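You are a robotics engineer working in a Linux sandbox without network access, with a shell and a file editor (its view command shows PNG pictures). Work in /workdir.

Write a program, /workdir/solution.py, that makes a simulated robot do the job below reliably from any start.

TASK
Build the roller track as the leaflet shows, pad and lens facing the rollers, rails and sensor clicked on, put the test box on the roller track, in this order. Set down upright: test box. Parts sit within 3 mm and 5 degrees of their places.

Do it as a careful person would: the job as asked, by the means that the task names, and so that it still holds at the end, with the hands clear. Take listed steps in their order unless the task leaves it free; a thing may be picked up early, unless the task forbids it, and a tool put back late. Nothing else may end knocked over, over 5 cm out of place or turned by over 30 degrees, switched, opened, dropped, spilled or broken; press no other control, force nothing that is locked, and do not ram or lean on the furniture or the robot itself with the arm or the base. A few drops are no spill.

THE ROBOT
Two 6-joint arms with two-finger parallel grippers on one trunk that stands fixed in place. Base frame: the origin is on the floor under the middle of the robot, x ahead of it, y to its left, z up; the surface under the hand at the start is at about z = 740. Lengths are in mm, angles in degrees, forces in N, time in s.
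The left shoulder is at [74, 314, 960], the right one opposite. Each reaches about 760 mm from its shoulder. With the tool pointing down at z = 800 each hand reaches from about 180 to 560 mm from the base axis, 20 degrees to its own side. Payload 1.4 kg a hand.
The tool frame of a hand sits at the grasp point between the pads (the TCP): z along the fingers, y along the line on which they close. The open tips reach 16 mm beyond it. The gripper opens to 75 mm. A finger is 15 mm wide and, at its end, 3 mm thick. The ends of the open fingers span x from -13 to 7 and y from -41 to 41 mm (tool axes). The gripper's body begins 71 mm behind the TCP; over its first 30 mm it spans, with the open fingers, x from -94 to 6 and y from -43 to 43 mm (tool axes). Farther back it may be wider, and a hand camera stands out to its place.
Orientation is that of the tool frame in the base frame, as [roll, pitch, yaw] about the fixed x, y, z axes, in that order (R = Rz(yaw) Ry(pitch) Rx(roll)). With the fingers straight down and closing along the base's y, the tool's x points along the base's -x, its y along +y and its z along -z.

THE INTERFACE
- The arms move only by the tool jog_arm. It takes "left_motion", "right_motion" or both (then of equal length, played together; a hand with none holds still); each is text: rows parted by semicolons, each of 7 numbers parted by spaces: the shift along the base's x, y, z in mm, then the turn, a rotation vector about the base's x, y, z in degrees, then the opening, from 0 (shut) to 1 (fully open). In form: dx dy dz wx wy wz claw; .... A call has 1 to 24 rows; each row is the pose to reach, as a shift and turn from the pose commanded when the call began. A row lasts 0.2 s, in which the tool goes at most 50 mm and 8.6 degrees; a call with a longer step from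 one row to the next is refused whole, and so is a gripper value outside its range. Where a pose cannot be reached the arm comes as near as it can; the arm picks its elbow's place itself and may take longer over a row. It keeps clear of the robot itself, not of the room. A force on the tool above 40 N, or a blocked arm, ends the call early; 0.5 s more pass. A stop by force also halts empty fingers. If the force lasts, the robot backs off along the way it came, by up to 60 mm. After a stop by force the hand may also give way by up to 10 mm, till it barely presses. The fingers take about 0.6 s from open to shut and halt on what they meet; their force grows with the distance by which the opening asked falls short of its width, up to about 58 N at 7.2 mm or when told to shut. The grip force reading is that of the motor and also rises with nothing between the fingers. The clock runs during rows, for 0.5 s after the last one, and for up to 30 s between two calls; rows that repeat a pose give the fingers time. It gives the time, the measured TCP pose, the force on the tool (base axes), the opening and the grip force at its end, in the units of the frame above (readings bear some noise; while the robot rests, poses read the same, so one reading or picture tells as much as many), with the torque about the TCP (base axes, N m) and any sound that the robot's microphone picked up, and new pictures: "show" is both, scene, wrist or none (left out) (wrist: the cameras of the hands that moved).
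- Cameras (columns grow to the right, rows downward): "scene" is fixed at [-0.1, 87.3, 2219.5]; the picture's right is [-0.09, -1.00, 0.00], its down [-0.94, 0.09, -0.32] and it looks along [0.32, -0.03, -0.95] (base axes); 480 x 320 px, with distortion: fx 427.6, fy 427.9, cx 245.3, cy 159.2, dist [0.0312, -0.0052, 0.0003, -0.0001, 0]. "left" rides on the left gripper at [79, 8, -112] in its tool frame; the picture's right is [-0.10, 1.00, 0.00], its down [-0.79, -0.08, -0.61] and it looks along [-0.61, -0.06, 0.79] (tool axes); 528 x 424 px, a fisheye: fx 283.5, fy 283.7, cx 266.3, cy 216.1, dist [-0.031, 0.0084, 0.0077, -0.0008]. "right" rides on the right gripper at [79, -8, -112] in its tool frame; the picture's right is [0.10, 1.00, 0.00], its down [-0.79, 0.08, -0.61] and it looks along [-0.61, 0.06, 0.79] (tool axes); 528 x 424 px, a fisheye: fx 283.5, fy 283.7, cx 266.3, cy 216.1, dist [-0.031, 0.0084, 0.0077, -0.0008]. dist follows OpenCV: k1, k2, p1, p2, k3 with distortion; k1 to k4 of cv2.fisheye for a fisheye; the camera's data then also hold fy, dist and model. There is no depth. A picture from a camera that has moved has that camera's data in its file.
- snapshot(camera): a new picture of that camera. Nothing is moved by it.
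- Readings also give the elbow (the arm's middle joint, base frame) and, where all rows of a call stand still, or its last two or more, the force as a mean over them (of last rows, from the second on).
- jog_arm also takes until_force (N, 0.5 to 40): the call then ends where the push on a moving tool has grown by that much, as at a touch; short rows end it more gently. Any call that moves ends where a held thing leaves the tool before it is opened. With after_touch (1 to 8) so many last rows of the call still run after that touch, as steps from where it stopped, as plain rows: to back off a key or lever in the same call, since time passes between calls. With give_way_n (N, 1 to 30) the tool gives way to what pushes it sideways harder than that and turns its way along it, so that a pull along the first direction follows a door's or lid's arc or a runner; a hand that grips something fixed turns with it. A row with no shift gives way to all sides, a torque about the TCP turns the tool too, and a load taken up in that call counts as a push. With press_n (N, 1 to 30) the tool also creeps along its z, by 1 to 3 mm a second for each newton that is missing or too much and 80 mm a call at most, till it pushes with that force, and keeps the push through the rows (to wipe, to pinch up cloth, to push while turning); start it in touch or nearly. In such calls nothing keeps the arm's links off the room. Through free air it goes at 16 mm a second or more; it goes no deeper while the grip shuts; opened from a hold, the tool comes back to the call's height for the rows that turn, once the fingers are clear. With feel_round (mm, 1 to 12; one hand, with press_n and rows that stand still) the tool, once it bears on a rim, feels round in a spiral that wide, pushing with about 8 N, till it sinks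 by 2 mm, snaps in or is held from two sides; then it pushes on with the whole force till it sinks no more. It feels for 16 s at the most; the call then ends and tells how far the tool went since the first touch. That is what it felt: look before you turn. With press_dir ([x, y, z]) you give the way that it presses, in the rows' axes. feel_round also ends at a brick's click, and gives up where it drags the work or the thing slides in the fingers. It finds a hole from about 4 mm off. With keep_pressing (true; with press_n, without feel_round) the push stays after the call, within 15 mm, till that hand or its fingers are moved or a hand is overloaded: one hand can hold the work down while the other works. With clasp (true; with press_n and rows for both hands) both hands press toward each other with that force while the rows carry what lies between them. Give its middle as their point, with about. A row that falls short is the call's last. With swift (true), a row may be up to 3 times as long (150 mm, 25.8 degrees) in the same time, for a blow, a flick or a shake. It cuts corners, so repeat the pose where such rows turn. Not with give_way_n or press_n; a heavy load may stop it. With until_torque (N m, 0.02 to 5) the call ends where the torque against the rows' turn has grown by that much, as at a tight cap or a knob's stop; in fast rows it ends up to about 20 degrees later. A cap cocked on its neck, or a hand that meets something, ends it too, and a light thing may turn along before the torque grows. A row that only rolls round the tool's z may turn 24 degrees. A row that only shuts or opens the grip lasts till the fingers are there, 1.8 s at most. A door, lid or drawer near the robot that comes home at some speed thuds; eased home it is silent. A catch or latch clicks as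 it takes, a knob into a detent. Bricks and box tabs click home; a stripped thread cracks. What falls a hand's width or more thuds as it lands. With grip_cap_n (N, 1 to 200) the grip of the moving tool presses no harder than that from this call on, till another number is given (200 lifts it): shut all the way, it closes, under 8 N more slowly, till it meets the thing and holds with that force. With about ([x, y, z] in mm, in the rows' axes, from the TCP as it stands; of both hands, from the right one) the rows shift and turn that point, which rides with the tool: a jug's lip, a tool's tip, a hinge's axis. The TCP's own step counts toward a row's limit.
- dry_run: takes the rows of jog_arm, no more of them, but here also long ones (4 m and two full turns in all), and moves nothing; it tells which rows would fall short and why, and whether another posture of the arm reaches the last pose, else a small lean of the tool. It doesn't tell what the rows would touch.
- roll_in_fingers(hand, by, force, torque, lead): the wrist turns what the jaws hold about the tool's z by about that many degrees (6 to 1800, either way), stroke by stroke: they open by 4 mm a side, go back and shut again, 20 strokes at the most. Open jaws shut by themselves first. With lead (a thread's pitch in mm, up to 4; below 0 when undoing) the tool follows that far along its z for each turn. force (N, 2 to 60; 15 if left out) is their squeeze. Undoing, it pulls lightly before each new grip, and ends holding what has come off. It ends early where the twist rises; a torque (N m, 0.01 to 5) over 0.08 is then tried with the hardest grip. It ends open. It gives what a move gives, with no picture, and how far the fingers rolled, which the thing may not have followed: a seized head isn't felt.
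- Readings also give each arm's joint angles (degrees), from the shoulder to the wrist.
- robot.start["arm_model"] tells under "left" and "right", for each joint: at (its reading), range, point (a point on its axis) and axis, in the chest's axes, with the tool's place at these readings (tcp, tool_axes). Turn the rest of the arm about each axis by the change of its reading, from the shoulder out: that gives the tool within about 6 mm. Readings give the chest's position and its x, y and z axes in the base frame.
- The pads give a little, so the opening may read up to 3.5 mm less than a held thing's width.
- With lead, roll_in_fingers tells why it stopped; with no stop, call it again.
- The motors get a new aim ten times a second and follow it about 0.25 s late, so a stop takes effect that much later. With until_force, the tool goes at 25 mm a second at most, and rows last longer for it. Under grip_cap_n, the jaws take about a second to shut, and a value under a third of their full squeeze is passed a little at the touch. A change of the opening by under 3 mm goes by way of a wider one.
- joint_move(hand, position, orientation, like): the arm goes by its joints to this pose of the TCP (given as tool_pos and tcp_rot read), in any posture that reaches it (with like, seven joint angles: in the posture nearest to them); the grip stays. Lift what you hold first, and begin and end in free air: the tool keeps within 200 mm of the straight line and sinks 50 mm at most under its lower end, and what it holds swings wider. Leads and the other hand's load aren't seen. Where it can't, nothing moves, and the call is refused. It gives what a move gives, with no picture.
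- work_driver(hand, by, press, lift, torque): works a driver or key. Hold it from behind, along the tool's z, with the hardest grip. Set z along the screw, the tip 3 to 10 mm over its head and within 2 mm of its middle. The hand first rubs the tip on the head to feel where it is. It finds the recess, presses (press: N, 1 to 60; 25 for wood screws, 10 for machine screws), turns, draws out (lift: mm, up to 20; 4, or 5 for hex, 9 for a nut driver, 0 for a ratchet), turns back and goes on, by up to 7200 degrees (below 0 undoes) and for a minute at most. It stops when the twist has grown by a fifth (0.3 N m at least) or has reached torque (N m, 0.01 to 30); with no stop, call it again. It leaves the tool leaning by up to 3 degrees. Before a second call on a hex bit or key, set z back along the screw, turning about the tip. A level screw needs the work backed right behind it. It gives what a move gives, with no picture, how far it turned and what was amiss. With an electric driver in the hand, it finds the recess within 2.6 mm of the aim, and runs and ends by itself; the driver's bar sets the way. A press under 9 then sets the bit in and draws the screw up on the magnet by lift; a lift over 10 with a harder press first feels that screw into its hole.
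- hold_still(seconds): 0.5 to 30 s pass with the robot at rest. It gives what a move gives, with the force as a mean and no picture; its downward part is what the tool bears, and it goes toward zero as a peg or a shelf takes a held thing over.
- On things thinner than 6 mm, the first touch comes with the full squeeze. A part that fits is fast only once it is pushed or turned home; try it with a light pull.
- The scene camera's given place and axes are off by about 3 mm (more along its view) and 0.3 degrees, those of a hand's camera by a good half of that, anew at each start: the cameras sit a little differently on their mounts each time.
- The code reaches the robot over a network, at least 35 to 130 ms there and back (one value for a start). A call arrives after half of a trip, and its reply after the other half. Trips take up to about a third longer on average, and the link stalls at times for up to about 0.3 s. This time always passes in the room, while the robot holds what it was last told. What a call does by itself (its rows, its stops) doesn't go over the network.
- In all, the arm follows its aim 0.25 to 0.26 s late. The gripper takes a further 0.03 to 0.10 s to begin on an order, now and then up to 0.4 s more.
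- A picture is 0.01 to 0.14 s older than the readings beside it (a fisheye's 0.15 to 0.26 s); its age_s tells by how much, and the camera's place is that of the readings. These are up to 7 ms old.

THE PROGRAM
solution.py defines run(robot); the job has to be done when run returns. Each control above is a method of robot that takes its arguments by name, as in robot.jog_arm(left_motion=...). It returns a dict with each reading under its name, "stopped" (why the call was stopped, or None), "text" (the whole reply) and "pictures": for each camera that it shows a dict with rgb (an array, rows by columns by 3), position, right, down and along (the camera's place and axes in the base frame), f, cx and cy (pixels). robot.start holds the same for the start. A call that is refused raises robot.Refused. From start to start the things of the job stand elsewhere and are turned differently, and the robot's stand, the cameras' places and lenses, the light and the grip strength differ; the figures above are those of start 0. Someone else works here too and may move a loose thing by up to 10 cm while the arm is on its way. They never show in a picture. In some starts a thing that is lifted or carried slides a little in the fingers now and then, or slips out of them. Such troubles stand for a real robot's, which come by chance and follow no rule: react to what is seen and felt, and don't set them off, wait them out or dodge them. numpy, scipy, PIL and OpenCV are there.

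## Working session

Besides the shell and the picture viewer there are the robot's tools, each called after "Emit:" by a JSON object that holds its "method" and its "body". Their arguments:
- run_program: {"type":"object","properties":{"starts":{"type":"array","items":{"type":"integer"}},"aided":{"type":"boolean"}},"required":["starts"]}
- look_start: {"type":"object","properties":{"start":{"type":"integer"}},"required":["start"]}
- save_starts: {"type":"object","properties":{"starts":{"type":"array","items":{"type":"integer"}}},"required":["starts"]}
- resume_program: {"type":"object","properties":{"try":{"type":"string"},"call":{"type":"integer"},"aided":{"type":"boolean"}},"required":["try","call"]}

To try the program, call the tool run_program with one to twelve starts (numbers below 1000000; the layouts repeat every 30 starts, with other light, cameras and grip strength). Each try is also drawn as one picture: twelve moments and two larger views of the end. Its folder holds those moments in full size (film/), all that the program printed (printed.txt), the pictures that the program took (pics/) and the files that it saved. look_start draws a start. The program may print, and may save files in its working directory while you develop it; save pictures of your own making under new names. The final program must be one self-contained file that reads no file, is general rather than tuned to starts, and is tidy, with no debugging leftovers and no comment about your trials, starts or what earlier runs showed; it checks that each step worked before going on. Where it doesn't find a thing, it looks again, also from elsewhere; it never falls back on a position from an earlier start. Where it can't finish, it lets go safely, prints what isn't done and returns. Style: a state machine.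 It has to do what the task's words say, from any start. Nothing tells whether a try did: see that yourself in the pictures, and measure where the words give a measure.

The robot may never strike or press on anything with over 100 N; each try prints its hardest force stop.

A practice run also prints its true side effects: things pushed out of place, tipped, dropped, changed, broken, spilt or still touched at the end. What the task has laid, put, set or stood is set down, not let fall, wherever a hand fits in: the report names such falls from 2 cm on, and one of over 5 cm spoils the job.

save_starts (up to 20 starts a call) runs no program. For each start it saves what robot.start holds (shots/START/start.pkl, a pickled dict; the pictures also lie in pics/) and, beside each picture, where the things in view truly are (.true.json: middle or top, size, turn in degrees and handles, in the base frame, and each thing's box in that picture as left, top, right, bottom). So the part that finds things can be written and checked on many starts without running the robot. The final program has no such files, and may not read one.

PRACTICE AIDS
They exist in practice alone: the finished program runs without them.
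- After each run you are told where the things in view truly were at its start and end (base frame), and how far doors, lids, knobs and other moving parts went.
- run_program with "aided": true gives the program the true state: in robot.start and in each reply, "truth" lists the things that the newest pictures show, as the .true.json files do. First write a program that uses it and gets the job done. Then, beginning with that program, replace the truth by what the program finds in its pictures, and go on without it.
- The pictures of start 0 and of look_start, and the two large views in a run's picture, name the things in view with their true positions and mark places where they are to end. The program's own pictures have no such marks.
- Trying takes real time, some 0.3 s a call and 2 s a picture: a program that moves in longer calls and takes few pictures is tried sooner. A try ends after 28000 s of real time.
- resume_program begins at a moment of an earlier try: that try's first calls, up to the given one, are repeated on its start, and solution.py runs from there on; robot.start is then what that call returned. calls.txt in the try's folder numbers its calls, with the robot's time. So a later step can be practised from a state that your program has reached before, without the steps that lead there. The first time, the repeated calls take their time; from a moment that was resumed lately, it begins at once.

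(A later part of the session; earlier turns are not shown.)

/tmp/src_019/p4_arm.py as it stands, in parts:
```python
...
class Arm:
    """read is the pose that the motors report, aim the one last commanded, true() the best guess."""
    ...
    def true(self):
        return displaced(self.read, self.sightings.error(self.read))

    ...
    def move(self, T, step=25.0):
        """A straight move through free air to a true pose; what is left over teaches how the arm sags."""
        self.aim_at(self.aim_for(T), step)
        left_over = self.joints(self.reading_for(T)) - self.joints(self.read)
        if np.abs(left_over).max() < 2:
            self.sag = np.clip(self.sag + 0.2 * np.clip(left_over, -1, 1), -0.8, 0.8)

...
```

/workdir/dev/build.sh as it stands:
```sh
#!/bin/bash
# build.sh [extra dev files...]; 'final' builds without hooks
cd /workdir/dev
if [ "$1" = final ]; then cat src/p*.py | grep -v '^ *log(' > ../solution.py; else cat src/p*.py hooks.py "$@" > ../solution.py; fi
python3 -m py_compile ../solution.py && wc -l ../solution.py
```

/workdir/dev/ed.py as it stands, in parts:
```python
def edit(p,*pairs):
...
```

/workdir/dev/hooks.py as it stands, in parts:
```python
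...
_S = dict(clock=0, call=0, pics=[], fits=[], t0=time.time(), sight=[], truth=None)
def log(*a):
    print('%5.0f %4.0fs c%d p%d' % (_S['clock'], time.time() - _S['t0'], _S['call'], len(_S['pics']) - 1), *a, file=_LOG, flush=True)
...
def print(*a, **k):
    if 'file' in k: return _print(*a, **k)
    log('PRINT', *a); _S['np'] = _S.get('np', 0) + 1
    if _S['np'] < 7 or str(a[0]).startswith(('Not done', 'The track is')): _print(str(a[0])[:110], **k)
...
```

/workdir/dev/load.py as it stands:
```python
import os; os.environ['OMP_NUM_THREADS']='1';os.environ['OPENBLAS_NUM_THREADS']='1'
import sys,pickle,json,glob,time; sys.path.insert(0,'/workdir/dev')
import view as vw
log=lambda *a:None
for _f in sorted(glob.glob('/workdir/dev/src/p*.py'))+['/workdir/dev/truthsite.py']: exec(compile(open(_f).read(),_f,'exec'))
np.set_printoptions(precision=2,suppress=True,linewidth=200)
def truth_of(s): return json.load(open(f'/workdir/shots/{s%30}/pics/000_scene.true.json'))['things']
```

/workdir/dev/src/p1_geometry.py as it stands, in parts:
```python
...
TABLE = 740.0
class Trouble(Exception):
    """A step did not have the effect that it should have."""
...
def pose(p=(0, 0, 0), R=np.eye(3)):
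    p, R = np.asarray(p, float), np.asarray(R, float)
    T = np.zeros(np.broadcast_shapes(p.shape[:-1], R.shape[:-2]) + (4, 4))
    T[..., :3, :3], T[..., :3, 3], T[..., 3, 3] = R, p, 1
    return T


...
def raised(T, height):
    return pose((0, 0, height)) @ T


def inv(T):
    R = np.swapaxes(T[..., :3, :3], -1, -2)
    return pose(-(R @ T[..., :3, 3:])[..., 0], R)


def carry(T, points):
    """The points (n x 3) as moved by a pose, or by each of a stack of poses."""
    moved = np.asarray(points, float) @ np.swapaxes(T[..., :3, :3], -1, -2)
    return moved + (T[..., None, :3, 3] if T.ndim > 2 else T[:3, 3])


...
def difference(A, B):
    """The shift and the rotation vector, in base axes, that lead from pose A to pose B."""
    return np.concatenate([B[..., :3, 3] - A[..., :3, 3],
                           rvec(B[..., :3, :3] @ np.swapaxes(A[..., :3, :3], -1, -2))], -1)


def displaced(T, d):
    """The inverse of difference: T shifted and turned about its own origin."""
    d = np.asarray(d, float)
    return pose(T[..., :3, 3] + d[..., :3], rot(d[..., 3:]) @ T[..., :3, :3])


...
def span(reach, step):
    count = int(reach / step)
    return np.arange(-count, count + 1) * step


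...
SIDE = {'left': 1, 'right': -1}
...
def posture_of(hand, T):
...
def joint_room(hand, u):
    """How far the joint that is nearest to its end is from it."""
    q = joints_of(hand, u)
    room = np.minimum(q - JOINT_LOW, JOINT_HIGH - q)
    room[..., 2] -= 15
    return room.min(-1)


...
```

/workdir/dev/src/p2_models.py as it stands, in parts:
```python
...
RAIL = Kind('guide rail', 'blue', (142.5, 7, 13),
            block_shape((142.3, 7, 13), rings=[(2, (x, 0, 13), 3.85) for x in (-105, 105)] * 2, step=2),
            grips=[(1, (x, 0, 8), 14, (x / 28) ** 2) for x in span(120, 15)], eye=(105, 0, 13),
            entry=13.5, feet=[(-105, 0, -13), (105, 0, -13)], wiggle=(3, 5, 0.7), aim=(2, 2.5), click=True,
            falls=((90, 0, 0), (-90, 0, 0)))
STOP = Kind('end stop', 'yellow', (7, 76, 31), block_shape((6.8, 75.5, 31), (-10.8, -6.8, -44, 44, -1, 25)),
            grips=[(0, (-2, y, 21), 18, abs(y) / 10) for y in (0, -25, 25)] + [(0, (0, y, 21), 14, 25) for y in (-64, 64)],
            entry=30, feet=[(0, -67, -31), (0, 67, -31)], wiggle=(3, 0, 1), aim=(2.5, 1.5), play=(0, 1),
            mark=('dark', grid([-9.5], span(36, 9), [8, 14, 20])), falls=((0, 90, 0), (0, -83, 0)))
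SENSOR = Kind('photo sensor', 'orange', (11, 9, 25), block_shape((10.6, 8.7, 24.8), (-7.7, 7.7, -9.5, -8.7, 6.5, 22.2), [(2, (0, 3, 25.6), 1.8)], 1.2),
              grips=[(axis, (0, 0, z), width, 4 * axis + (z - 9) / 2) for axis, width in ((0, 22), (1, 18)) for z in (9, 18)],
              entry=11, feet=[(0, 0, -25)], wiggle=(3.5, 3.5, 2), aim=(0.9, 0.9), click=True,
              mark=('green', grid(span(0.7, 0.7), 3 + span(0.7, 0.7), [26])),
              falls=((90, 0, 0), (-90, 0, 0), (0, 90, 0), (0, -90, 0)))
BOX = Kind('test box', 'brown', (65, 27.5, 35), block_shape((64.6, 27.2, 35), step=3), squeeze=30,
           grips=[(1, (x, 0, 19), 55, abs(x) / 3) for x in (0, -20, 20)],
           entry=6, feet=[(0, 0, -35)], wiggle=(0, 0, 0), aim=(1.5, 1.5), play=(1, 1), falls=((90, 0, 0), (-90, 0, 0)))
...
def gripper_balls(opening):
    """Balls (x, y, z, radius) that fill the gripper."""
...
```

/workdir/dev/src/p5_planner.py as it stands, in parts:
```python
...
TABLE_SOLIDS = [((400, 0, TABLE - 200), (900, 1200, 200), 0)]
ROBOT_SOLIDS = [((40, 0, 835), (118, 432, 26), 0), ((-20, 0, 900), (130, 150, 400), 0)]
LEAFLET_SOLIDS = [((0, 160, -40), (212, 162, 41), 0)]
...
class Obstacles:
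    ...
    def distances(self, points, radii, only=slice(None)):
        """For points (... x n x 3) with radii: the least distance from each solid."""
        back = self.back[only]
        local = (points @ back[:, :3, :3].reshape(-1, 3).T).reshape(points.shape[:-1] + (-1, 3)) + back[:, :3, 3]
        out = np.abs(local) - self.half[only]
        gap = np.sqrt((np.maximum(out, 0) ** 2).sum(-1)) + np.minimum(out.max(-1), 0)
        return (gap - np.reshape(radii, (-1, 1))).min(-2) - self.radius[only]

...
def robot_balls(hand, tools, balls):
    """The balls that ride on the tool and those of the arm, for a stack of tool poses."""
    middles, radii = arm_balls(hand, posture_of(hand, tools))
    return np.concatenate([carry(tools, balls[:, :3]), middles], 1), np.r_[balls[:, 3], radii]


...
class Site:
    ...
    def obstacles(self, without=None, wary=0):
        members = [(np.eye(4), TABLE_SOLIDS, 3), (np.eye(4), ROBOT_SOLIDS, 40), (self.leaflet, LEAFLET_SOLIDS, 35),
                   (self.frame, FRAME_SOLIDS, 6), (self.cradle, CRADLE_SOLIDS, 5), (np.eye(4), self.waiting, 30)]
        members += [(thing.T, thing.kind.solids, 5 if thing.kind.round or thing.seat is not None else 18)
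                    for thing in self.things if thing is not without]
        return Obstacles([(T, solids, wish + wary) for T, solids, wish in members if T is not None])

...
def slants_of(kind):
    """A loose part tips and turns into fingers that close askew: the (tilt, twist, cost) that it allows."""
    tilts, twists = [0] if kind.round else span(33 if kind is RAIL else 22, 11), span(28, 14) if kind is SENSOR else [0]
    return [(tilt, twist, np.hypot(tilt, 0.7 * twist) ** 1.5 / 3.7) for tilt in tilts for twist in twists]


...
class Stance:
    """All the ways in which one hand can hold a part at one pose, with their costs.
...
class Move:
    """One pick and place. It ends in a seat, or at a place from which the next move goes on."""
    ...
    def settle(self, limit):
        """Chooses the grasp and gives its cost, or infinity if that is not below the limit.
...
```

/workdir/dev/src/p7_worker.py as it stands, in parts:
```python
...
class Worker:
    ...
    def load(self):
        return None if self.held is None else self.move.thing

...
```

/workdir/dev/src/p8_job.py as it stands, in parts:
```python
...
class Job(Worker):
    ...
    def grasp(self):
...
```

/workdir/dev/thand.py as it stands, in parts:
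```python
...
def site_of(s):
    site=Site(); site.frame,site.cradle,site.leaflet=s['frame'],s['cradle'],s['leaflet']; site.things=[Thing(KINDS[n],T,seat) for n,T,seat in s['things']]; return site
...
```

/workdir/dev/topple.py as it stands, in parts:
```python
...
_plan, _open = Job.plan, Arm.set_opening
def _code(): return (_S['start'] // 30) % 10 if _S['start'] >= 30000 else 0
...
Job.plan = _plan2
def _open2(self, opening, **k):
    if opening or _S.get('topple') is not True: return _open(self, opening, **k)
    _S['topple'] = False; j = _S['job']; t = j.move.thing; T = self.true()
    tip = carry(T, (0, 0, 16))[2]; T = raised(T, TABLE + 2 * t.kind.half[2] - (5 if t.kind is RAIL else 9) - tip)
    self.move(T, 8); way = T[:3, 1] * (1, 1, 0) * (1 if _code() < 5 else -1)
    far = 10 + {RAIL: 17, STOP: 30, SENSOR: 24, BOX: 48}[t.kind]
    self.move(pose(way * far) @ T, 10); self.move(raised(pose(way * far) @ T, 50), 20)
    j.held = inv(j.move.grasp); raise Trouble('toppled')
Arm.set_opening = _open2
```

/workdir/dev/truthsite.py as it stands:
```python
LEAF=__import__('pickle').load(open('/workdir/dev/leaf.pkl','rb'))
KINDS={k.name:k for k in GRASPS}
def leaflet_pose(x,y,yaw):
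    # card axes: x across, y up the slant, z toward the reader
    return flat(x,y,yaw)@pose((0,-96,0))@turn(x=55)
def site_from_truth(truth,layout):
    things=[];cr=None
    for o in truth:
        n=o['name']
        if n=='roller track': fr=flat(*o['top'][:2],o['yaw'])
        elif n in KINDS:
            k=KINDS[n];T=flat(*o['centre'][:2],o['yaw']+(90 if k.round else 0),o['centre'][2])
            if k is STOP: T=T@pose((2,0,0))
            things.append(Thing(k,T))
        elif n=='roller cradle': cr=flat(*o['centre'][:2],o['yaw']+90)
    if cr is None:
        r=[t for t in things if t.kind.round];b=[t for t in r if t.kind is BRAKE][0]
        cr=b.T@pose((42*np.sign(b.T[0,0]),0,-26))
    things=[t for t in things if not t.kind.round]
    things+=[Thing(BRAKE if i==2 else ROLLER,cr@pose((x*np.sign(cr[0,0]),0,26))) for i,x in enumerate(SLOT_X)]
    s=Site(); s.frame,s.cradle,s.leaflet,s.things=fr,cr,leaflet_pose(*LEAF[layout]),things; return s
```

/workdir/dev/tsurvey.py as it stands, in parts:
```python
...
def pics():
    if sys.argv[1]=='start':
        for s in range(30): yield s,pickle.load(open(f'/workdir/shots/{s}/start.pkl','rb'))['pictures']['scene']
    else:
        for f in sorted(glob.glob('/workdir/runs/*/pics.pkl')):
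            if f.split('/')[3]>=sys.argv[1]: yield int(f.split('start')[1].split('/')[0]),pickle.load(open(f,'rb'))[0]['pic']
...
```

```bash
cd /workdir/runs; ls -d *start29 *start59 *start89 *start9 *start39 *start69 2>/dev/null; grep -n -E 'approach guide|PRINT|END' 018_start59/log.txt | cut -c1-230; echo; grep -h -E 'approach guide' 01[789]*/log.txt | awk '{print}' | sed 's/.*tool//' | cut -c1-60 | sort | uniq -c | sort -rn | head -50
```

```text
017_start39
018_start59
019_start89
020_start89
021_start89
282:  327  761s c201 p49 STATE approach guide rail left seat [250. 112. 753.] [473.4 107.  811. ] tool [ 0.  -0.1 -1. ] [-0.  -0.1 -1. ] grasp [-30.   0.   8.] [ 0.1  0.  -1. ]
325:  379  884s c232 p56 STATE approach guide rail right seat [ 668. -672.  753.] [339.4 107.6 811. ] tool [ 0.3 -0.5 -0.8] [ 0.   0.6 -0.8] grasp [-120.    0.    8.] [ 0.6  0.  -0.8]
331:  394  913s c237 p57 STATE approach guide rail right seat [ 668.4 -699.3  753. ] [339.4 107.6 811. ] tool [ 0.5 -0.4 -0.8] [ 0.   0.6 -0.8] grasp [-120.    0.    8.] [ 0.6  0.  -0.8]
337:  400  930s c241 p58 STATE approach guide rail right seat [ 665.7 -731.6  753. ] [339.4 107.6 811. ] tool [ 0.4 -0.5 -0.7] [ 0.   0.7 -0.7] grasp [-120.    0.    8.] [ 0.7  0.  -0.7]
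373:  405  939s c244 p59 END

      7  [ 0.  0. -1.] [ 0.  0. -1.] grasp [-30.   0.   8.] [ 0.  0.
      3  [ 0.  -0.1 -1. ] [-0.  -0.1 -1. ] grasp [-30.   0.   8.] [ 
      2  [-0.1  0.4 -0.9] [-0.   0.4 -0.9] grasp [-30.   0.   8.] [ 
      2  [-0.   0.4 -0.9] [ 0.   0.4 -0.9] grasp [-45.   0.   8.] [ 
      2  [ 0.  0. -1.] [ 0.  0. -1.] grasp [30.  0.  8.] [ 0.  0. -1
      2  [ 0.   0.3 -1. ] [-0.   0.3 -1. ] grasp [-30.   0.   8.] [ 
      2  [ 0.   0.3 -1. ] [ 0.   0.3 -1. ] grasp [-30.   0.   8.] [ 
      1  [-0.3  0.5 -0.8] [ 0.   0.5 -0.9] grasp [60.  0.  8.] [-0.5
      1  [-0.2  0.1 -1. ] [-0.   0.1 -1. ] grasp [-30.   0.   8.] [ 
      1  [-0.2  0.  -1. ] [ 0.  0. -1.] grasp [-30.   0.   8.] [ 0. 
      1  [-0.1 -0.8 -0.6] [ 0.1 -0.8 -0.6] grasp [30.  0.  8.] [-0.8
      1  [-0.1 -0.8 -0.6] [ 0.1 -0.8 -0.6] grasp [-30.   0.   8.] [ 
      1  [-0.1 -0.5 -0.9] [-0.  -0.5 -0.9] grasp [-90.   0.   8.] [ 
      1  [-0.1 -0.4 -0.9] [-0.  -0.4 -0.9] grasp [-60.   0.   8.] [ 
      1  [-0.1 -0.4 -0.9] [-0.  -0.4 -0.9] grasp [-45.   0.   8.] [ 
      1  [-0.1 -0.  -1. ] [-0.   0.1 -1. ] grasp [-30.   0.   8.] [-
      1  [-0.1  0.5 -0.9] [-0.   0.5 -0.9] grasp [-30.   0.   8.] [ 
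      1  [-0.1  0.3 -0.9] [ 0.   0.3 -1. ] grasp [30.  0.  8.] [-0.3
      1  [-0.1  0.  -1. ] [-0.  -0.1 -1. ] grasp [60.  0.  8.] [ 0.1
      1  [-0.1  0.  -1. ] [ 0.   0.1 -1. ] grasp [-60.   0.   8.] [-
      1  [-0.  -0.8 -0.6] [ 0.  -0.8 -0.6] grasp [-45.   0.   8.] [ 
      1  [-0.  -0.8 -0.6] [ 0.  -0.8 -0.6] grasp [-30.   0.   8.] [ 
      1  [-0.  -0.5 -0.9] [-0.  -0.5 -0.9] grasp [-60.   0.   8.] [ 
      1  [-0.  -0.5 -0.9] [ 0.  -0.5 -0.9] grasp [-60.   0.   8.] [ 
      1  [-0.  -0.4 -0.9] [ 0.  -0.4 -0.9] grasp [-75.   0.   8.] [ 
      1  [-0.  -0.4 -0.9] [ 0.  -0.4 -0.9] grasp [-45.   0.   8.] [ 
      1  [-0.  -0.4 -0.9] [ 0.  -0.4 -0.9] grasp [-30.   0.   8.] [ 
      1  [-0.  -0.3 -1. ] [-0.  -0.3 -1. ] grasp [-30.   0.   8.] [ 
      1  [-0.  -0.1 -1. ] [-0.  -0.1 -1. ] grasp [-30.   0.   8.] [ 
      1  [-0.   0.4 -0.9] [-0.  -0.4 -0.9] grasp [-15.   0.   8.] [ 
      1  [-0.   0.4 -0.9] [-0.   0.4 -0.9] grasp [45.  0.  8.] [-0.4
      1  [-0.   0.1 -1. ] [-0.   0.1 -1. ] grasp [-30.   0.   8.] [ 
      1  [-0.   0.1 -1. ] [ 0.   0.1 -1. ] grasp [-75.   0.   8.] [ 
      1  [-0.   0.1 -1. ] [ 0.   0.1 -1. ] grasp [-30.   0.   8.] [ 
      1  [ 0.5 -0.4 -0.8] [ 0.   0.6 -0.8] grasp [-120.    0.    8.]
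      1  [ 0.4 -0.5 -0.7] [ 0.   0.7 -0.7] grasp [-120.    0.    8.]
      1  [ 0.3 -0.5 -0.8] [ 0.   0.6 -0.8] grasp [-120.    0.    8.]
      1  [ 0.3  0.  -1. ] [ 0.   0.3 -1. ] grasp [-30.   0.   8.] [-
      1  [ 0.2 -0.8 -0.6] [-0.  -0.8 -0.6] grasp [45.  0.  8.] [-0.8
      1  [ 0.2 -0.8 -0.6] [ 0.  -0.8 -0.6] grasp [-45.   0.   8.] [ 
      1  [ 0.2 -0.5 -0.9] [ 0.  -0.5 -0.9] grasp [-60.   0.   8.] [ 
      1  [ 0.1 -0.  -1. ] [-0.   0.1 -1. ] grasp [-30.   0.   8.] [ 
      1  [ 0.1  0.6 -0.8] [-0.   0.6 -0.8] grasp [-90.   0.   8.] [ 
      1  [ 0.  -0.8 -0.6] [-0.  -0.8 -0.6] grasp [-45.   0.   8.] [ 
      1  [ 0.  -0.5 -0.9] [-0.  -0.5 -0.9] grasp [105.   0.   8.] [-
      1  [ 0.  -0.5 -0.9] [-0.  -0.5 -0.9] grasp [-45.   0.   8.] [ 
      1  [ 0.  -0.3 -1. ] [-0.  -0.3 -1. ] grasp [-45.   0.   8.] [ 
      1  [ 0.  -0.3 -1. ] [ 0.  -0.3 -1. ] grasp [-30.   0.   8.] [ 
      1  [ 0.  -0.1 -1. ] [ 0.  -0.1 -1. ] grasp [-30.   0.   8.] [ 
      1  [ 0.   0.7 -0.7] [ 0.   0.7 -0.7] grasp [60.  0.  8.] [-0.7
```

```bash
cd /workdir/dev; cat lg.sh ed.py; ./lg.sh 018_59 'approach guide' 0 40 2 | cut -c1-200
```

```text
#!/bin/bash
# lg.sh RUN_START pattern before after [nth]
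f=/workdir/runs/${1%_*}_start${1#*_}/log.txt
n=$(grep -n -- "$2" $f | sed -n "${5:-1}p" | cut -d: -f1)
sed -n "$((n-$3>0?n-$3:1)),$((n+$4))p" $f | sed -E 's/^ *([0-9]+) +[0-9]+s (c[0-9]+) /\1 \2 /; s/STATE //; s/; the commanded pose is now the measured one//g; s/REPLY (.*) \[.stopped.*/REPLY \1/' | tr -s ' ' | grep -vE "${X:-zzzz}" | cut -c1-${W:-170}
def edit(p,*pairs):
    p='/workdir/dev/'+p if p.endswith('.py') else __import__('glob').glob(f'/workdir/dev/src/{p}_*.py')[0]
    s=open(p).read()
    for pair in pairs:
        if len(pair)==2:
            a,b=pair; assert s.count(a)>=1,(p,a); s=s.replace(a,b)
        else:
            a,z,b=pair; i=s.index(a); j=s.index(z,i+1) if z else len(s); s=s[:i]+b+s[j:]
    open(p,'w').write(s)
379 c232 p56 approach guide rail right seat [ 668. -672. 753.] [339.4 107.6 811. ] tool [ 0.3 -0.5 -0.8] [ 0. 0.6 -0.8] grasp [-120. 0. 8.] [ 0.6 0. -0.8]
394 c237 p57 colour 0.55 [ 2. -32.] 0
394 c237 p57 fit n696 0.49 of 506 [-17.8 -1.3 1. -1. 0.5 0.2]
394 c237 p57 fit n696 0.56 of 462 [-1.6 4.7 -5.4 0.4 1.4 0.1]
394 c237 p57 colour blue 0.56 620
394 c237 p57 choose
394 c237 p57 approach guide rail right seat [ 668.4 -699.3 753. ] [339.4 107.6 811. ] tool [ 0.5 -0.4 -0.8] [ 0. 0.6 -0.8] grasp [-120. 0. 8.] [ 0.6 0. -0.8]
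400 c241 p58 colour 0.58 [-13. -22.] 4
400 c241 p58 fit n696 0.36 of 326 [-3.2 -9. 1.2 -0.2 -0. 4.1]
400 c241 p58 fit n696 0.64 of 454 [ 10.3 -10.3 -6.9 -0.2 0.8 0.1]
400 c241 p58 colour blue 0.85 613
400 c241 p58 choose
400 c241 p58 approach guide rail right seat [ 665.7 -731.6 753. ] [339.4 107.6 811. ] tool [ 0.4 -0.5 -0.7] [ 0. 0.7 -0.7] grasp [-120. 0. 8.] [ 0.7 0. -0.7]
405 c244 p59 CRASH Traceback (most recent call last):
 File "solution.py", line 2052, in run
 try: _run(_Spy(robot))
 ~~~~^^^^^^^^^^^^^
 File "solution.py", line 1987, in run
 Job(robot).run()
 ~~~~~~~~~~~~~~^^
 File "solution.py", line 1641, in run
 state = state()
 File "solution.py", line 2045, in g
 return f(self)
 File "solution.py", line 1712, in approach
 return self.grasp if self.still_there(view, planned, True) and not self.neighbours_moved(view) else self.choose
 ~~~~~~~~~~~~~~~~^^^^^^^^^^^^^^^^^^^^^
 File "solution.py", line 1716, in still_there
 self.find(view, self.move.thing, wide)
 ~~~~~~~~~^^^^^^^^^^^^^^^^^^^^^^^^^^^^^
 File "solution.py", line 1579, in find
 self.find_on_table(view, thing, wide)
 ~~~~~~~~~~~~~~~~~~^^^^^^^^^^^^^^^^^^^
 File "solution.py", line 1526, in find_on_table
 T, score = find_block(view.without(known_blocks(self.site, thing)), kind, (thing.T[:2, 3], (120, 120)))
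 ~~~~~~~~~~^^^^^^^^^^^^^^^^^^^^^^^^^^^^^^^^^^^^^^^^^^^^^^^^^^^^^^^^^^^^^^^^^^^^^^^^^^^^^^^^^^
 File "solution.py", line 1413, in find_block
 (score, T), = match_pattern(view, colours(view)[kind.colour] - 0.35, block_pattern(kind.half), yaws, area)
 ~~~~~~~^^^^^^
 File "solution.py", line 1244, in colours
 table = sample(view.smooth, uv[view.sees(uv)][None])[0]
```

```bash
cd /workdir/dev; cat > t8.py <<'E'
from thand import *
P=pickle.load(open('/workdir/runs/020_start89/pics.pkl','rb'))
p=P[54]; s=p['state']; site=site_of(s); th=site.things[s['target']]
print(th.T, p['T0'][:3,3], p['T'][:3,3], difference(p['read'],p['T']@inv(p['mount'])))
for dx in (0,-4,-8):
    T=pose((dx,0,0))@th.T
    ob=site.obstacles(without=th)
    for h in SIDE:
        st=Stance(site,h,th,T,ob,slants_of(RAIL))
        m=Move(th,st,st,None); c=m.settle(1000)
        print(dx,h,c, c<1000 and (m.grasp[:3,3],m.grasp[:3,2],(th.T@m.pick)[:3,2]))
E
python3 t8.py
```

```text
[[  0.02  -1.     0.   171.45]
 [  1.     0.02   0.   119.28]
 [  0.     0.     1.   753.  ]
 [  0.     0.     0.     1.  ]] [280.33 240.44 917.65] [278.46 240.77 917.92] [-7.19  2.53  6.18  2.36  3.    3.31]
0 left 195.8857520466628 (array([45.,  0.,  8.]), array([ 0.,  0., -1.]), array([-0.54,  0.01, -0.84]))
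0 right 243.9870977727001 (array([0., 0., 8.]), array([ 0.13,  0.  , -0.99]), array([-0.54,  0.14, -0.83]))
-4 left inf False
-4 right inf False
-8 left inf False
-8 right inf False
```

```bash
cd /workdir/dev; python3 - <<'E'
from ed import edit
edit('p5',("ROBOT_SOLIDS = [((40, 0, 835), (118, 432, 26), 0), ((-20, 0, 900), (130, 150, 400), 0)]","ROBOT_SOLIDS = [((40, 0, 835), (109, 423, 20), 0), ((-20, 0, 900), (121, 141, 400), 0)]    # less the map's error"),
 ("(np.eye(4), ROBOT_SOLIDS, 40)","(np.eye(4), ROBOT_SOLIDS, 50)"),
 ("span(33 if kind is RAIL else 22, 11)","span(44 if kind is RAIL else 22, 11)"))
edit('topple.py',("def _open2",None,'''def _open2(self, opening, **k):
    _open(self, opening, **k)
    if opening or _S.get('topple') is not True: return
    _S['topple'] = False; j = _S['job']; t = j.move.thing; T = self.true(); held = inv(T) @ t.T
    hinge = np.cross(T[:3, 1], (0, 0, 1)); angle = {RAIL: 50, STOP: 40, SENSOR: 48, BOX: 52}[t.kind]
    wide = 75 if t.kind is BOX else j.move.opening
    opts = []
    for s in (1, -1):
        Q = displaced(t.T, np.r_[0, 0, 0, s * angle * hinge]) @ inv(held); b = gripper_balls(wide)
        low = min((carry(Q, b[:, :3])[:, 2] - b[:, 3]).min(), carry(Q @ held, t.kind.shape.points)[:, 2].min())
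        Q = raised(Q, TABLE + 3 - low)
        opts.append((j.site.obstacles(without=t).distances(*robot_balls(self.hand, Q[None], b), slice(1, None)).min().clip(-50, 10) + joint_room(self.hand, posture_of(self.hand, Q)).clip(-50, 10) + s * (1 if _code() < 5 else -1), Q))
    Q = max(opts, key=lambda o: o[0])[1]; log('TOPPLE', [o[0] for o in opts])
    self.move(raised(T, 30), 10); self.move(raised(Q, 25), 10); self.move(Q, 6); _open(self, wide)
    self.move(Q @ pose((0, 0, -60)), 10); self.move(raised(self.true(), 40), 20)
    j.held = inv(j.move.grasp); raise Trouble('toppled')
Arm.set_opening = _open2
'''))
E
python3 t8.py; ./build.sh topple.py; python3 - <<'E'
for s in range(30000,30600):
    c=(s//30)%10
    if (c,s%30) in [(1,14),(5,3),(3,8),(7,21),(4,19),(8,0)] and s<30300: print(s,c,s%30)
E
grep -n -E 'STATE|PRINT|MOVED' /workdir/runs/020_start30199/log.txt | cut -c1-200 | head -50
```

```text
[[  0.02  -1.     0.   171.45]
 [  1.     0.02   0.   119.28]
 [  0.     0.     1.   753.  ]
 [  0.     0.     0.     1.  ]] [280.33 240.44 917.65] [278.46 240.77 917.92] [-7.19  2.53  6.18  2.36  3.    3.31]
0 left 148.41646843635525 (array([-45.,   0.,   8.]), array([ 0.13,  0.  , -0.99]), array([-0.37, -0.12, -0.92]))
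0 right 195.79428861708305 (array([-45.,   0.,   8.]), array([ 0.,  0., -1.]), array([-0.54,  0.01, -0.84]))
-4 left 181.67702304580627 (array([45.,  0.,  8.]), array([ 0.,  0., -1.]), array([-0.54,  0.01, -0.84]))
-4 right 210.05904444106864 (array([-45.,   0.,   8.]), array([ 0.,  0., -1.]), array([-0.54,  0.01, -0.84]))
-8 left 194.32223488576372 (array([-60.,   0.,   8.]), array([ 0.,  0., -1.]), array([-0.54,  0.01, -0.84]))
-8 right 225.7080545540913 (array([-45.,   0.,   8.]), array([ 0.,  0., -1.]), array([-0.54,  0.01, -0.84]))
2302 ../solution.py
30044 1 14
30098 3 8
30139 4 19
30153 5 3
30231 7 21
30240 8 0
1:    0    0s c0 p-1 STATE survey
11:   32   46s c12 p2 STATE choose
12:   32   46s c12 p2 STATE inspect
21:   41   61s c15 p3 STATE choose
22:   41   61s c15 p3 STATE inspect
35:   49   74s c18 p4 STATE choose
36:   49   74s c18 p4 STATE approach end stop right via [ 483.9 -243.1  771. ] [ 483.9 -243.1  771. ] tool [ 0.  0. -1.] [ 0.  0. -1.] grasp [-2.  0. 21.] [ 0.  0. -1.]
47:   57   90s c21 p5 STATE grasp
53:   71  104s c29 p6 PRINT grasp: toppled
54:   71  104s c29 p6 STATE recover
55:   73  106s c31 p6 STATE look_again
81:   80  130s c34 p7 STATE choose
83:   80  133s c34 p7 STATE approach end stop right via [ 498.7 -250.5  746.8] [380.   0. 950.] tool [ 0.1  0.1 -1. ] [ 0.2  0.7 -0.7] grasp [-12.  50.   0.] [1.  0.1 0. ]
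88:   97  148s c37 p8 STATE grasp
94:  107  159s c44 p9 STATE offer
98:  112  169s c47 p10 STATE reach_over
99:  112  169s c47 p10 STATE approach end stop left via [374.9  -2.3 940.6] [374.9  -2.3 940.6] tool [-0.2 -0.7 -0.7] [-0.2 -0.7 -0.7] grasp [-2.  0. 21.] [ 0.  -0.1 -1. ]
104:  118  179s c50 p11 STATE grasp
109:  125  191s c56 p12 STATE take_over
110:  135  206s c60 p12 STATE bring
115:  142  218s c63 p13 STATE align
116:  142  218s c63 p13 STATE set_down
117:  146  223s c65 p13 STATE release
118:  150  227s c68 p13 STATE verify
144:  151  242s c70 p14 STATE judge
146:  151  242s c70 p14 STATE choose
147:  151  242s c70 p14 PRINT There is no way to place the track roller.
148:  151  242s c70 p14 STATE finish
149:  164  250s c71 p14 PRINT Not done: track roller, track roller, track roller, track roller, track roller, track roller, brake roller, guide rail, guide rail, end stop, photo sensor, test box
```

```bash
cd /workdir/dev; python3 - <<'E'
from load import *
P=pickle.load(open('/workdir/runs/020_start30199/pics.pkl','rb'))
for i,p in enumerate(P):
    print(i,p['step'],[(o['name'][:6],o['centre'],o['yaw']) for o in p['truth'] or [] if o['name'] in('test box','end stop')])
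E
X='fit n|colour' ./lg.sh 020_30070 'held up' 22 16
```

```text
0 survey [('end st', [481.0, -248.0, 771.0], -23.0), ('test b', [354.0, -282.0, 775.0], 20.0)]
1 survey [('end st', [481.0, -248.0, 771.0], -23.0), ('test b', [354.0, -282.0, 775.0], 20.0)]
2 survey [('end st', [481.0, -248.0, 771.0], -23.0), ('test b', [354.0, -282.0, 775.0], 20.0)]
3 inspect [('end st', [481.0, -248.0, 771.0], -23.0), ('test b', [354.0, -282.0, 775.0], 20.0)]
4 inspect [('end st', [481.0, -248.0, 771.0], -23.0), ('test b', [356.0, -251.0, 775.0], 22.0)]
5 approach [('end st', [481.0, -248.0, 771.0], -23.0), ('test b', [356.0, -251.0, 775.0], 22.0)]
6 grasp [('end st', [481.0, -248.0, 771.0], -23.0), ('test b', [356.0, -251.0, 775.0], 22.0)]
7 look_again [('end st', [501.0, -256.0, 749.0], 157.0), ('test b', [356.0, -251.0, 775.0], 22.0)]
8 approach [('end st', [501.0, -256.0, 749.0], 157.0), ('test b', [356.0, -251.0, 775.0], 22.0)]
9 grasp [('end st', [501.0, -256.0, 749.0], 157.0), ('test b', [356.0, -251.0, 775.0], 22.0)]
10 offer [('end st', [371.0, -14.0, 941.0], 69.0), ('test b', [356.0, -251.0, 775.0], 22.0)]
11 approach [('end st', [371.0, -14.0, 941.0], 69.0), ('test b', [356.0, -251.0, 775.0], 22.0)]
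12 grasp [('end st', [371.0, -14.0, 941.0], 69.0), ('test b', [356.0, -251.0, 775.0], 22.0)]
13 bring [('end st', [316.0, 409.0, 835.0], -180.0), ('test b', [356.0, -251.0, 775.0], 22.0)]
14 verify [('end st', [314.0, 409.0, 771.0], -179.0), ('test b', [356.0, -251.0, 775.0], 22.0)]
96 c40 p7 lie [-1. -0.3 0.1] [ 495.6 -184.8 750.8] 0.58 0.00 0.48
96 c40 p7 lie [1. 0.3 0.1] [ 499.5 -175.5 750.8] 0.77 0.00 0.67
96 c40 p7 choose
96 c40 p7 righting 43.23370633467133
96 c40 p7 approach end stop right via [ 499.5 -175.5 750.8] [300. -0. 950.] tool [ 0.1 0. -1. ] [ 0.2 0.8 -0.6] grasp [12. 50. 0.] [-1. 0. 0.]
115 c44 p8 grasp
119 c48 p9 hover [-1.1 -1.2 -1.5 -0.5 0.1 0.1]
121 c49 p9 down [ -0.6 -1.2 -11.3 0.6 -0.3 0.6]
122 c50 p9 down [ -1.8 -1.3 -11. 0.6 -0.5 0.7]
123 c51 p9 down [ -1.1 -1.5 -10.9 0.6 -0.4 0.6]
124 c52 p9 down [ -1.3 -1.5 -11. 0.6 -0.4 0.6]
124 c52 p9 PRINT grasp: the fingers are held up above the part
124 c52 p9 recover
126 c54 p9 look_again
134 c58 p10 choose
134 c58 p10 righting 45.053636927959275
134 c58 p10 approach end stop right via [ 496.3 -177.8 750.8] [300. 0. 950.] tool [ 0.1 0. -1. ] [-0.2 0.8 -0.6] grasp [ 12. -50. 0.] [-1. 0. 0.]
146 c62 p11 grasp
149 c66 p12 hover [-2.1 -0.9 0.3 -0.4 -0.2 0.1]
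152 c67 p12 down [-1. -0.5 -5. 0.1 0.1 -0. ]
152 c68 p12 down [-0.8 -0.5 -4.8 0.3 -0. -0. ]
153 c69 p12 down [-0.6 -0.6 -4.8 0.3 -0. -0. ]
```

Emit:
{"method": "run_program", "body": {"starts": [89,30044,30153,30098,30231,30139,30240], "aided": true}}

```text
start 89: the program ran to its end; ended at 439 s after 230 calls; force stops 0; side effects: none; picture: runs/022_start89/film.png
truly, at the start (base frame, mm): track roller middle [289.0, 465.0, 766.0], turned 167.0 degrees; track roller middle [330.0, 456.0, 766.0], turned 167.0 degrees; track roller middle [412.0, 438.0, 766.0], turned 167.0 degrees; track roller middle [453.0, 429.0, 766.0], turned 167.0 degrees; track roller middle [494.0, 419.0, 766.0], turned 167.0 degrees; brake roller middle [371.0, 447.0, 766.0], turned 167.0 degrees; track roller middle [535.0, 410.0, 766.0], turned 167.0 degrees; end stop middle [452.0, -152.0, 771.0], turned -4.0 degrees; guide rail middle [179.0, 125.0, 753.0], turned -91.0 degrees; guide rail middle [248.0, 113.0, 753.0], turned -75.0 degrees; photo sensor middle [209.0, -151.0, 765.0], turned 66.0 degrees; test box middle [314.0, -155.0, 775.0], turned 23.0 degrees; roller track top [405.0, 109.0, 796.0], turned -90.0 degrees; roller cradle middle [411.0, 438.0, 754.0], turned -103.0 degrees
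truly, at the end (base frame, mm): track roller middle [404.0, -17.0, 784.0], turned 90.0 degrees; track roller middle [404.0, 67.0, 784.0], turned 90.0 degrees; track roller middle [404.0, 109.0, 784.0], turned 90.0 degrees; track roller middle [404.0, 151.0, 784.0], turned 90.0 degrees; track roller middle [405.0, 193.0, 784.0], turned 90.0 degrees; brake roller middle [405.0, 25.0, 784.0], turned 90.0 degrees; track roller middle [404.0, 235.0, 784.0], turned 90.0 degrees; end stop middle [452.0, -152.0, 771.0], turned -4.0 degrees; guide rail middle [179.0, 125.0, 753.0], turned -91.0 degrees; guide rail middle [398.0, 97.0, 809.0], turned -92.0 degrees; photo sensor middle [209.0, -151.0, 765.0], turned 66.0 degrees; test box middle [314.0, -155.0, 775.0], turned 23.0 degrees; roller track top [405.0, 109.0, 796.0], turned -90.0 degrees; roller cradle middle [411.0, 438.0, 754.0], turned -103.0 degrees
bring: the left arm stopped: stopped in row 9 (left hand): the held thing left the tool; the commanded pose is
There is no way to place the guide rail.
Not done: guide rail, guide rail, end stop, photo sensor, test box

start 30044: the program ran to its end; ended at 160 s after 75 calls; force stops 0; side effects: none; picture: runs/022_start30044/film.png
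truly, at the start (base frame, mm): track roller middle [414.0, 314.0, 766.0], turned -168.0 degrees; track roller middle [455.0, 323.0, 766.0], turned -168.0 degrees; track roller middle [537.0, 340.0, 766.0], turned -168.0 degrees; track roller middle [578.0, 349.0, 766.0], turned -168.0 degrees; track roller middle [619.0, 357.0, 766.0], turned -168.0 degrees; brake roller middle [496.0, 332.0, 766.0], turned -168.0 degrees; track roller middle [660.0, 366.0, 766.0], turned -168.0 degrees; end stop middle [569.0, -292.0, 771.0], turned -92.0 degrees; guide rail middle [248.0, 99.0, 753.0], turned -91.0 degrees; guide rail middle [326.0, 53.0, 753.0], turned -87.0 degrees; photo sensor middle [594.0, -196.0, 765.0], turned -171.0 degrees; test box middle [360.0, -306.0, 775.0], turned 69.0 degrees; roller track top [455.0, 9.0, 796.0], turned -90.0 degrees; roller cradle middle [536.0, 340.0, 754.0], turned -78.0 degrees
truly, at the end (base frame, mm): track roller middle [414.0, 314.0, 766.0], turned -168.0 degrees; track roller middle [455.0, 323.0, 766.0], turned -168.0 degrees; track roller middle [537.0, 340.0, 766.0], turned -168.0 degrees; track roller middle [578.0, 349.0, 766.0], turned -168.0 degrees; track roller middle [619.0, 357.0, 766.0], turned -168.0 degrees; brake roller middle [496.0, 332.0, 766.0], turned -168.0 degrees; track roller middle [660.0, 366.0, 766.0], turned -168.0 degrees; end stop middle [569.0, -292.0, 771.0], turned -92.0 degrees; guide rail middle [256.0, -134.0, 753.0], turned -88.0 degrees; guide rail middle [331.0, 52.0, 753.0], turned -90.0 degrees; photo sensor middle [594.0, -196.0, 765.0], turned -171.0 degrees; test box middle [360.0, -306.0, 775.0], turned 69.0 degrees; roller track top [455.0, 9.0, 796.0], turned -90.0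 degrees
grasp: toppled
SCENARIO OVER 1
There is no way to place the track roller.
Not done: track roller, track roller, track roller, track roller, track roller, track roller, brake roller, gu

start 30153: the program ran to its end; ended at 166 s after 76 calls; force stops 0; side effects: none; picture: runs/022_start30153/film.png
truly, at the start (base frame, mm): track roller middle [276.0, 257.0, 766.0], turned -173.0 degrees; track roller middle [318.0, 261.0, 766.0], turned -173.0 degrees; track roller middle [401.0, 271.0, 766.0], turned -173.0 degrees; track roller middle [443.0, 276.0, 766.0], turned -173.0 degrees; track roller middle [484.0, 281.0, 766.0], turned -173.0 degrees; brake roller middle [359.0, 266.0, 766.0], turned -173.0 degrees; track roller middle [526.0, 285.0, 766.0], turned -173.0 degrees; end stop middle [559.0, -302.0, 771.0], turned -64.0 degrees; guide rail middle [248.0, -70.0, 753.0], turned 73.0 degrees; guide rail middle [316.0, 148.0, 753.0], turned 178.0 degrees; photo sensor middle [278.0, -421.0, 765.0], turned 57.0 degrees; test box middle [265.0, -296.0, 775.0], turned 163.0 degrees; roller track top [405.0, -41.0, 796.0], turned -90.0 degrees; roller cradle middle [400.0, 271.0, 754.0], turned -83.0 degrees
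truly, at the end (base frame, mm): track roller middle [276.0, 257.0, 766.0], turned -173.0 degrees; track roller middle [318.0, 261.0, 766.0], turned -173.0 degrees; track roller middle [401.0, 271.0, 766.0], turned -173.0 degrees; track roller middle [443.0, 276.0, 766.0], turned -173.0 degrees; track roller middle [484.0, 281.0, 766.0], turned -173.0 degrees; brake roller middle [359.0, 266.0, 766.0], turned -173.0 degrees; track roller middle [526.0, 285.0, 766.0], turned -173.0 degrees; end stop middle [559.0, -302.0, 771.0], turned -64.0 degrees; guide rail middle [362.0, 407.0, 753.0], turned -1.0 degrees; guide rail middle [316.0, 148.0, 753.0], turned 178.0 degrees; photo sensor middle [278.0, -421.0, 765.0], turned 57.0 degrees; test box middle [265.0, -296.0, 775.0], turned 163.0 degrees; roller track top [405.0, -41.0, 796.0], turned -90.0 degrees
grasp: toppled
SCENARIO OVER 1
There is no way to place the track roller.
Not done: track roller, track roller, track roller, track roller, track roller, track roller, brake roller, gu

start 30098: the program ran to its end; ended at 210 s after 83 calls; force stops 0; side effects: none; picture: runs/022_start30098/film.png
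truly, at the start (base frame, mm): track roller middle [293.0, 257.0, 766.0], turned 172.0 degrees; track roller middle [334.0, 251.0, 766.0], turned 172.0 degrees; track roller middle [418.0, 240.0, 766.0], turned 172.0 degrees; track roller middle [459.0, 235.0, 766.0], turned 172.0 degrees; track roller middle [501.0, 229.0, 766.0], turned 172.0 degrees; brake roller middle [376.0, 246.0, 766.0], turned 172.0 degrees; track roller middle [543.0, 224.0, 766.0], turned 172.0 degrees; end stop middle [301.0, -364.0, 771.0], turned -12.0 degrees; guide rail middle [242.0, -46.0, 753.0], turned 87.0 degrees; guide rail middle [293.0, -18.0, 753.0], turned -87.0 degrees; photo sensor middle [565.0, -260.0, 765.0], turned -38.0 degrees; test box middle [413.0, -504.0, 775.0], turned -46.0 degrees; roller track top [455.0, -41.0, 796.0], turned -90.0 degrees; roller cradle middle [417.0, 241.0, 754.0], turned -98.0 degrees
truly, at the end (base frame, mm): track roller middle [293.0, 257.0, 766.0], turned 172.0 degrees; track roller middle [334.0, 251.0, 766.0], turned 172.0 degrees; track roller middle [418.0, 240.0, 766.0], turned 172.0 degrees; track roller middle [459.0, 235.0, 766.0], turned 172.0 degrees; track roller middle [501.0, 229.0, 766.0], turned 172.0 degrees; brake roller middle [376.0, 246.0, 766.0], turned 172.0 degrees; track roller middle [543.0, 224.0, 766.0], turned 172.0 degrees; end stop middle [301.0, -364.0, 771.0], turned -12.0 degrees; guide rail middle [242.0, -46.0, 753.0], turned 87.0 degrees; guide rail middle [293.0, -18.0, 753.0], turned -87.0 degrees; photo sensor middle [612.0, 2.0, 765.0], turned 30.0 degrees; test box middle [413.0, -504.0, 775.0], turned -46.0 degrees; roller track top [455.0, -41.0, 796.0], turned -90.0 degrees
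grasp: toppled
SCENARIO OVER 1
There is no way to place the track roller.
Not done: track roller, track roller, track roller, track roller, track roller, track roller, brake roller, gu

start 30231: the program ran to its end; ended at 173 s after 68 calls; force stops 0; side effects: none; picture: runs/022_start30231/film.png
truly, at the start (base frame, mm): track roller middle [353.0, 476.0, 766.0], turned 157.0 degrees; track roller middle [392.0, 460.0, 766.0], turned 157.0 degrees; track roller middle [469.0, 427.0, 766.0], turned 157.0 degrees; track roller middle [508.0, 411.0, 766.0], turned 157.0 degrees; track roller middle [547.0, 395.0, 766.0], turned 157.0 degrees; brake roller middle [431.0, 444.0, 766.0], turned 157.0 degrees; track roller middle [586.0, 378.0, 766.0], turned 157.0 degrees; end stop middle [400.0, -301.0, 771.0], turned -171.0 degrees; guide rail middle [282.0, 136.0, 753.0], turned 95.0 degrees; guide rail middle [341.0, 103.0, 753.0], turned -86.0 degrees; photo sensor middle [501.0, 112.0, 765.0], turned 54.0 degrees; test box middle [576.0, -178.0, 775.0], turned 57.0 degrees; roller track top [505.0, 109.0, 796.0], turned -90.0 degrees; roller cradle middle [469.0, 428.0, 754.0], turned -113.0 degrees
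truly, at the end (base frame, mm): track roller middle [353.0, 476.0, 766.0], turned 157.0 degrees; track roller middle [392.0, 460.0, 766.0], turned 157.0 degrees; track roller middle [469.0, 427.0, 766.0], turned 157.0 degrees; track roller middle [508.0, 411.0, 766.0], turned 157.0 degrees; track roller middle [547.0, 395.0, 766.0], turned 157.0 degrees; brake roller middle [431.0, 444.0, 766.0], turned 157.0 degrees; track roller middle [586.0, 378.0, 766.0], turned 157.0 degrees; end stop middle [400.0, -301.0, 771.0], turned -171.0 degrees; guide rail middle [282.0, 136.0, 753.0], turned 95.0 degrees; guide rail middle [341.0, 103.0, 753.0], turned -86.0 degrees; photo sensor middle [308.0, -243.0, 765.0], turned -90.0 degrees; test box middle [536.0, -235.0, 775.0], turned 58.0 degrees; roller track top [505.0, 109.0, 796.0], turned -90.0 degrees; roller cradle middle [469.0, 428.0, 754.0], turned -113.0 degrees
grasp: toppled
SCENARIO OVER 1
There is no way to place the track roller.
Not done: track roller, track roller, track roller, track roller, track roller, track roller, brake roller, gu

start 30139: the program ran to its end; ended at 163 s after 85 calls; force stops 0; side effects: none; picture: runs/022_start30139/film.png
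truly, at the start (base frame, mm): track roller middle [406.0, 358.0, 766.0], turned 162.0 degrees; track roller middle [446.0, 345.0, 766.0], turned 162.0 degrees; track roller middle [525.0, 319.0, 766.0], turned 162.0 degrees; track roller middle [565.0, 306.0, 766.0], turned 162.0 degrees; track roller middle [605.0, 293.0, 766.0], turned 162.0 degrees; brake roller middle [486.0, 332.0, 766.0], turned 162.0 degrees; track roller middle [645.0, 280.0, 766.0], turned 162.0 degrees; end stop middle [481.0, -248.0, 771.0], turned -23.0 degrees; guide rail middle [301.0, -45.0, 753.0], turned 79.0 degrees; guide rail middle [378.0, -16.0, 753.0], turned -89.0 degrees; photo sensor middle [354.0, -370.0, 765.0], turned -18.0 degrees; test box middle [354.0, -282.0, 775.0], turned 20.0 degrees; roller track top [505.0, 9.0, 796.0], turned -90.0 degrees; roller cradle middle [525.0, 319.0, 754.0], turned -108.0 degrees
truly, at the end (base frame, mm): track roller middle [406.0, 358.0, 766.0], turned 162.0 degrees; track roller middle [446.0, 345.0, 766.0], turned 162.0 degrees; track roller middle [525.0, 319.0, 766.0], turned 162.0 degrees; track roller middle [565.0, 306.0, 766.0], turned 162.0 degrees; track roller middle [605.0, 293.0, 766.0], turned 162.0 degrees; brake roller middle [486.0, 332.0, 766.0], turned 162.0 degrees; track roller middle [645.0, 280.0, 766.0], turned 162.0 degrees; end stop middle [481.0, -248.0, 771.0], turned -23.0 degrees; guide rail middle [301.0, -45.0, 753.0], turned 79.0 degrees; guide rail middle [378.0, -16.0, 753.0], turned -89.0 degrees; photo sensor middle [354.0, -370.0, 765.0], turned -18.0 degrees; test box middle [303.0, 453.0, 775.0], turned 91.0 degrees; roller track top [505.0, 9.0, 796.0], turned -90.0 degrees
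grasp: toppled
SCENARIO OVER 1
There is no way to place the track roller.
Not done: track roller, track roller, track roller, track roller, track roller, track roller, brake roller, gu

start 30240: the program ran to its end; ended at 172 s after 83 calls; force stops 0; side effects: test box tipped; picture: runs/022_start30240/film.png
truly, at the start (base frame, mm): track roller middle [408.0, 396.0, 766.0], turned 180.0 degrees; track roller middle [450.0, 396.0, 766.0], turned 180.0 degrees; track roller middle [534.0, 396.0, 766.0], turned 180.0 degrees; track roller middle [576.0, 396.0, 766.0], turned 180.0 degrees; track roller middle [618.0, 396.0, 766.0], turned 180.0 degrees; brake roller middle [492.0, 396.0, 766.0], turned 180.0 degrees; track roller middle [660.0, 396.0, 766.0], turned 180.0 degrees; end stop middle [537.0, -377.0, 771.0], turned -88.0 degrees; guide rail middle [301.0, -61.0, 753.0], turned -100.0 degrees; guide rail middle [378.0, -21.0, 753.0], turned -85.0 degrees; photo sensor middle [531.0, -167.0, 765.0], turned -114.0 degrees; test box middle [373.0, -326.0, 775.0], turned -161.0 degrees; roller track top [505.0, 59.0, 796.0], turned -90.0 degrees; roller cradle middle [533.0, 396.0, 754.0], turned -90.0 degrees
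truly, at the end (base frame, mm): track roller middle [408.0, 396.0, 766.0], turned 180.0 degrees; track roller middle [450.0, 396.0, 766.0], turned 180.0 degrees; track roller middle [534.0, 396.0, 766.0], turned 180.0 degrees; track roller middle [576.0, 396.0, 766.0], turned 180.0 degrees; track roller middle [618.0, 396.0, 766.0], turned 180.0 degrees; brake roller middle [492.0, 396.0, 766.0], turned 180.0 degrees; track roller middle [660.0, 396.0, 766.0], turned 180.0 degrees; end stop middle [537.0, -377.0, 771.0], turned -88.0 degrees; guide rail middle [301.0, -61.0, 753.0], turned -100.0 degrees; guide rail middle [378.0, -21.0, 753.0], turned -85.0 degrees; photo sensor middle [531.0, -167.0, 765.0], turned -114.0 degrees; test box middle [302.0, 259.0, 775.0], turned -89.0 degrees; roller track top [505.0, 59.0, 796.0], turned -90.0 degrees
grasp: toppled
SCENARIO OVER 1
There is no way to place the track roller.
Not done: track roller, track roller, track roller, track roller, track roller, track roller, brake roller, gu
```

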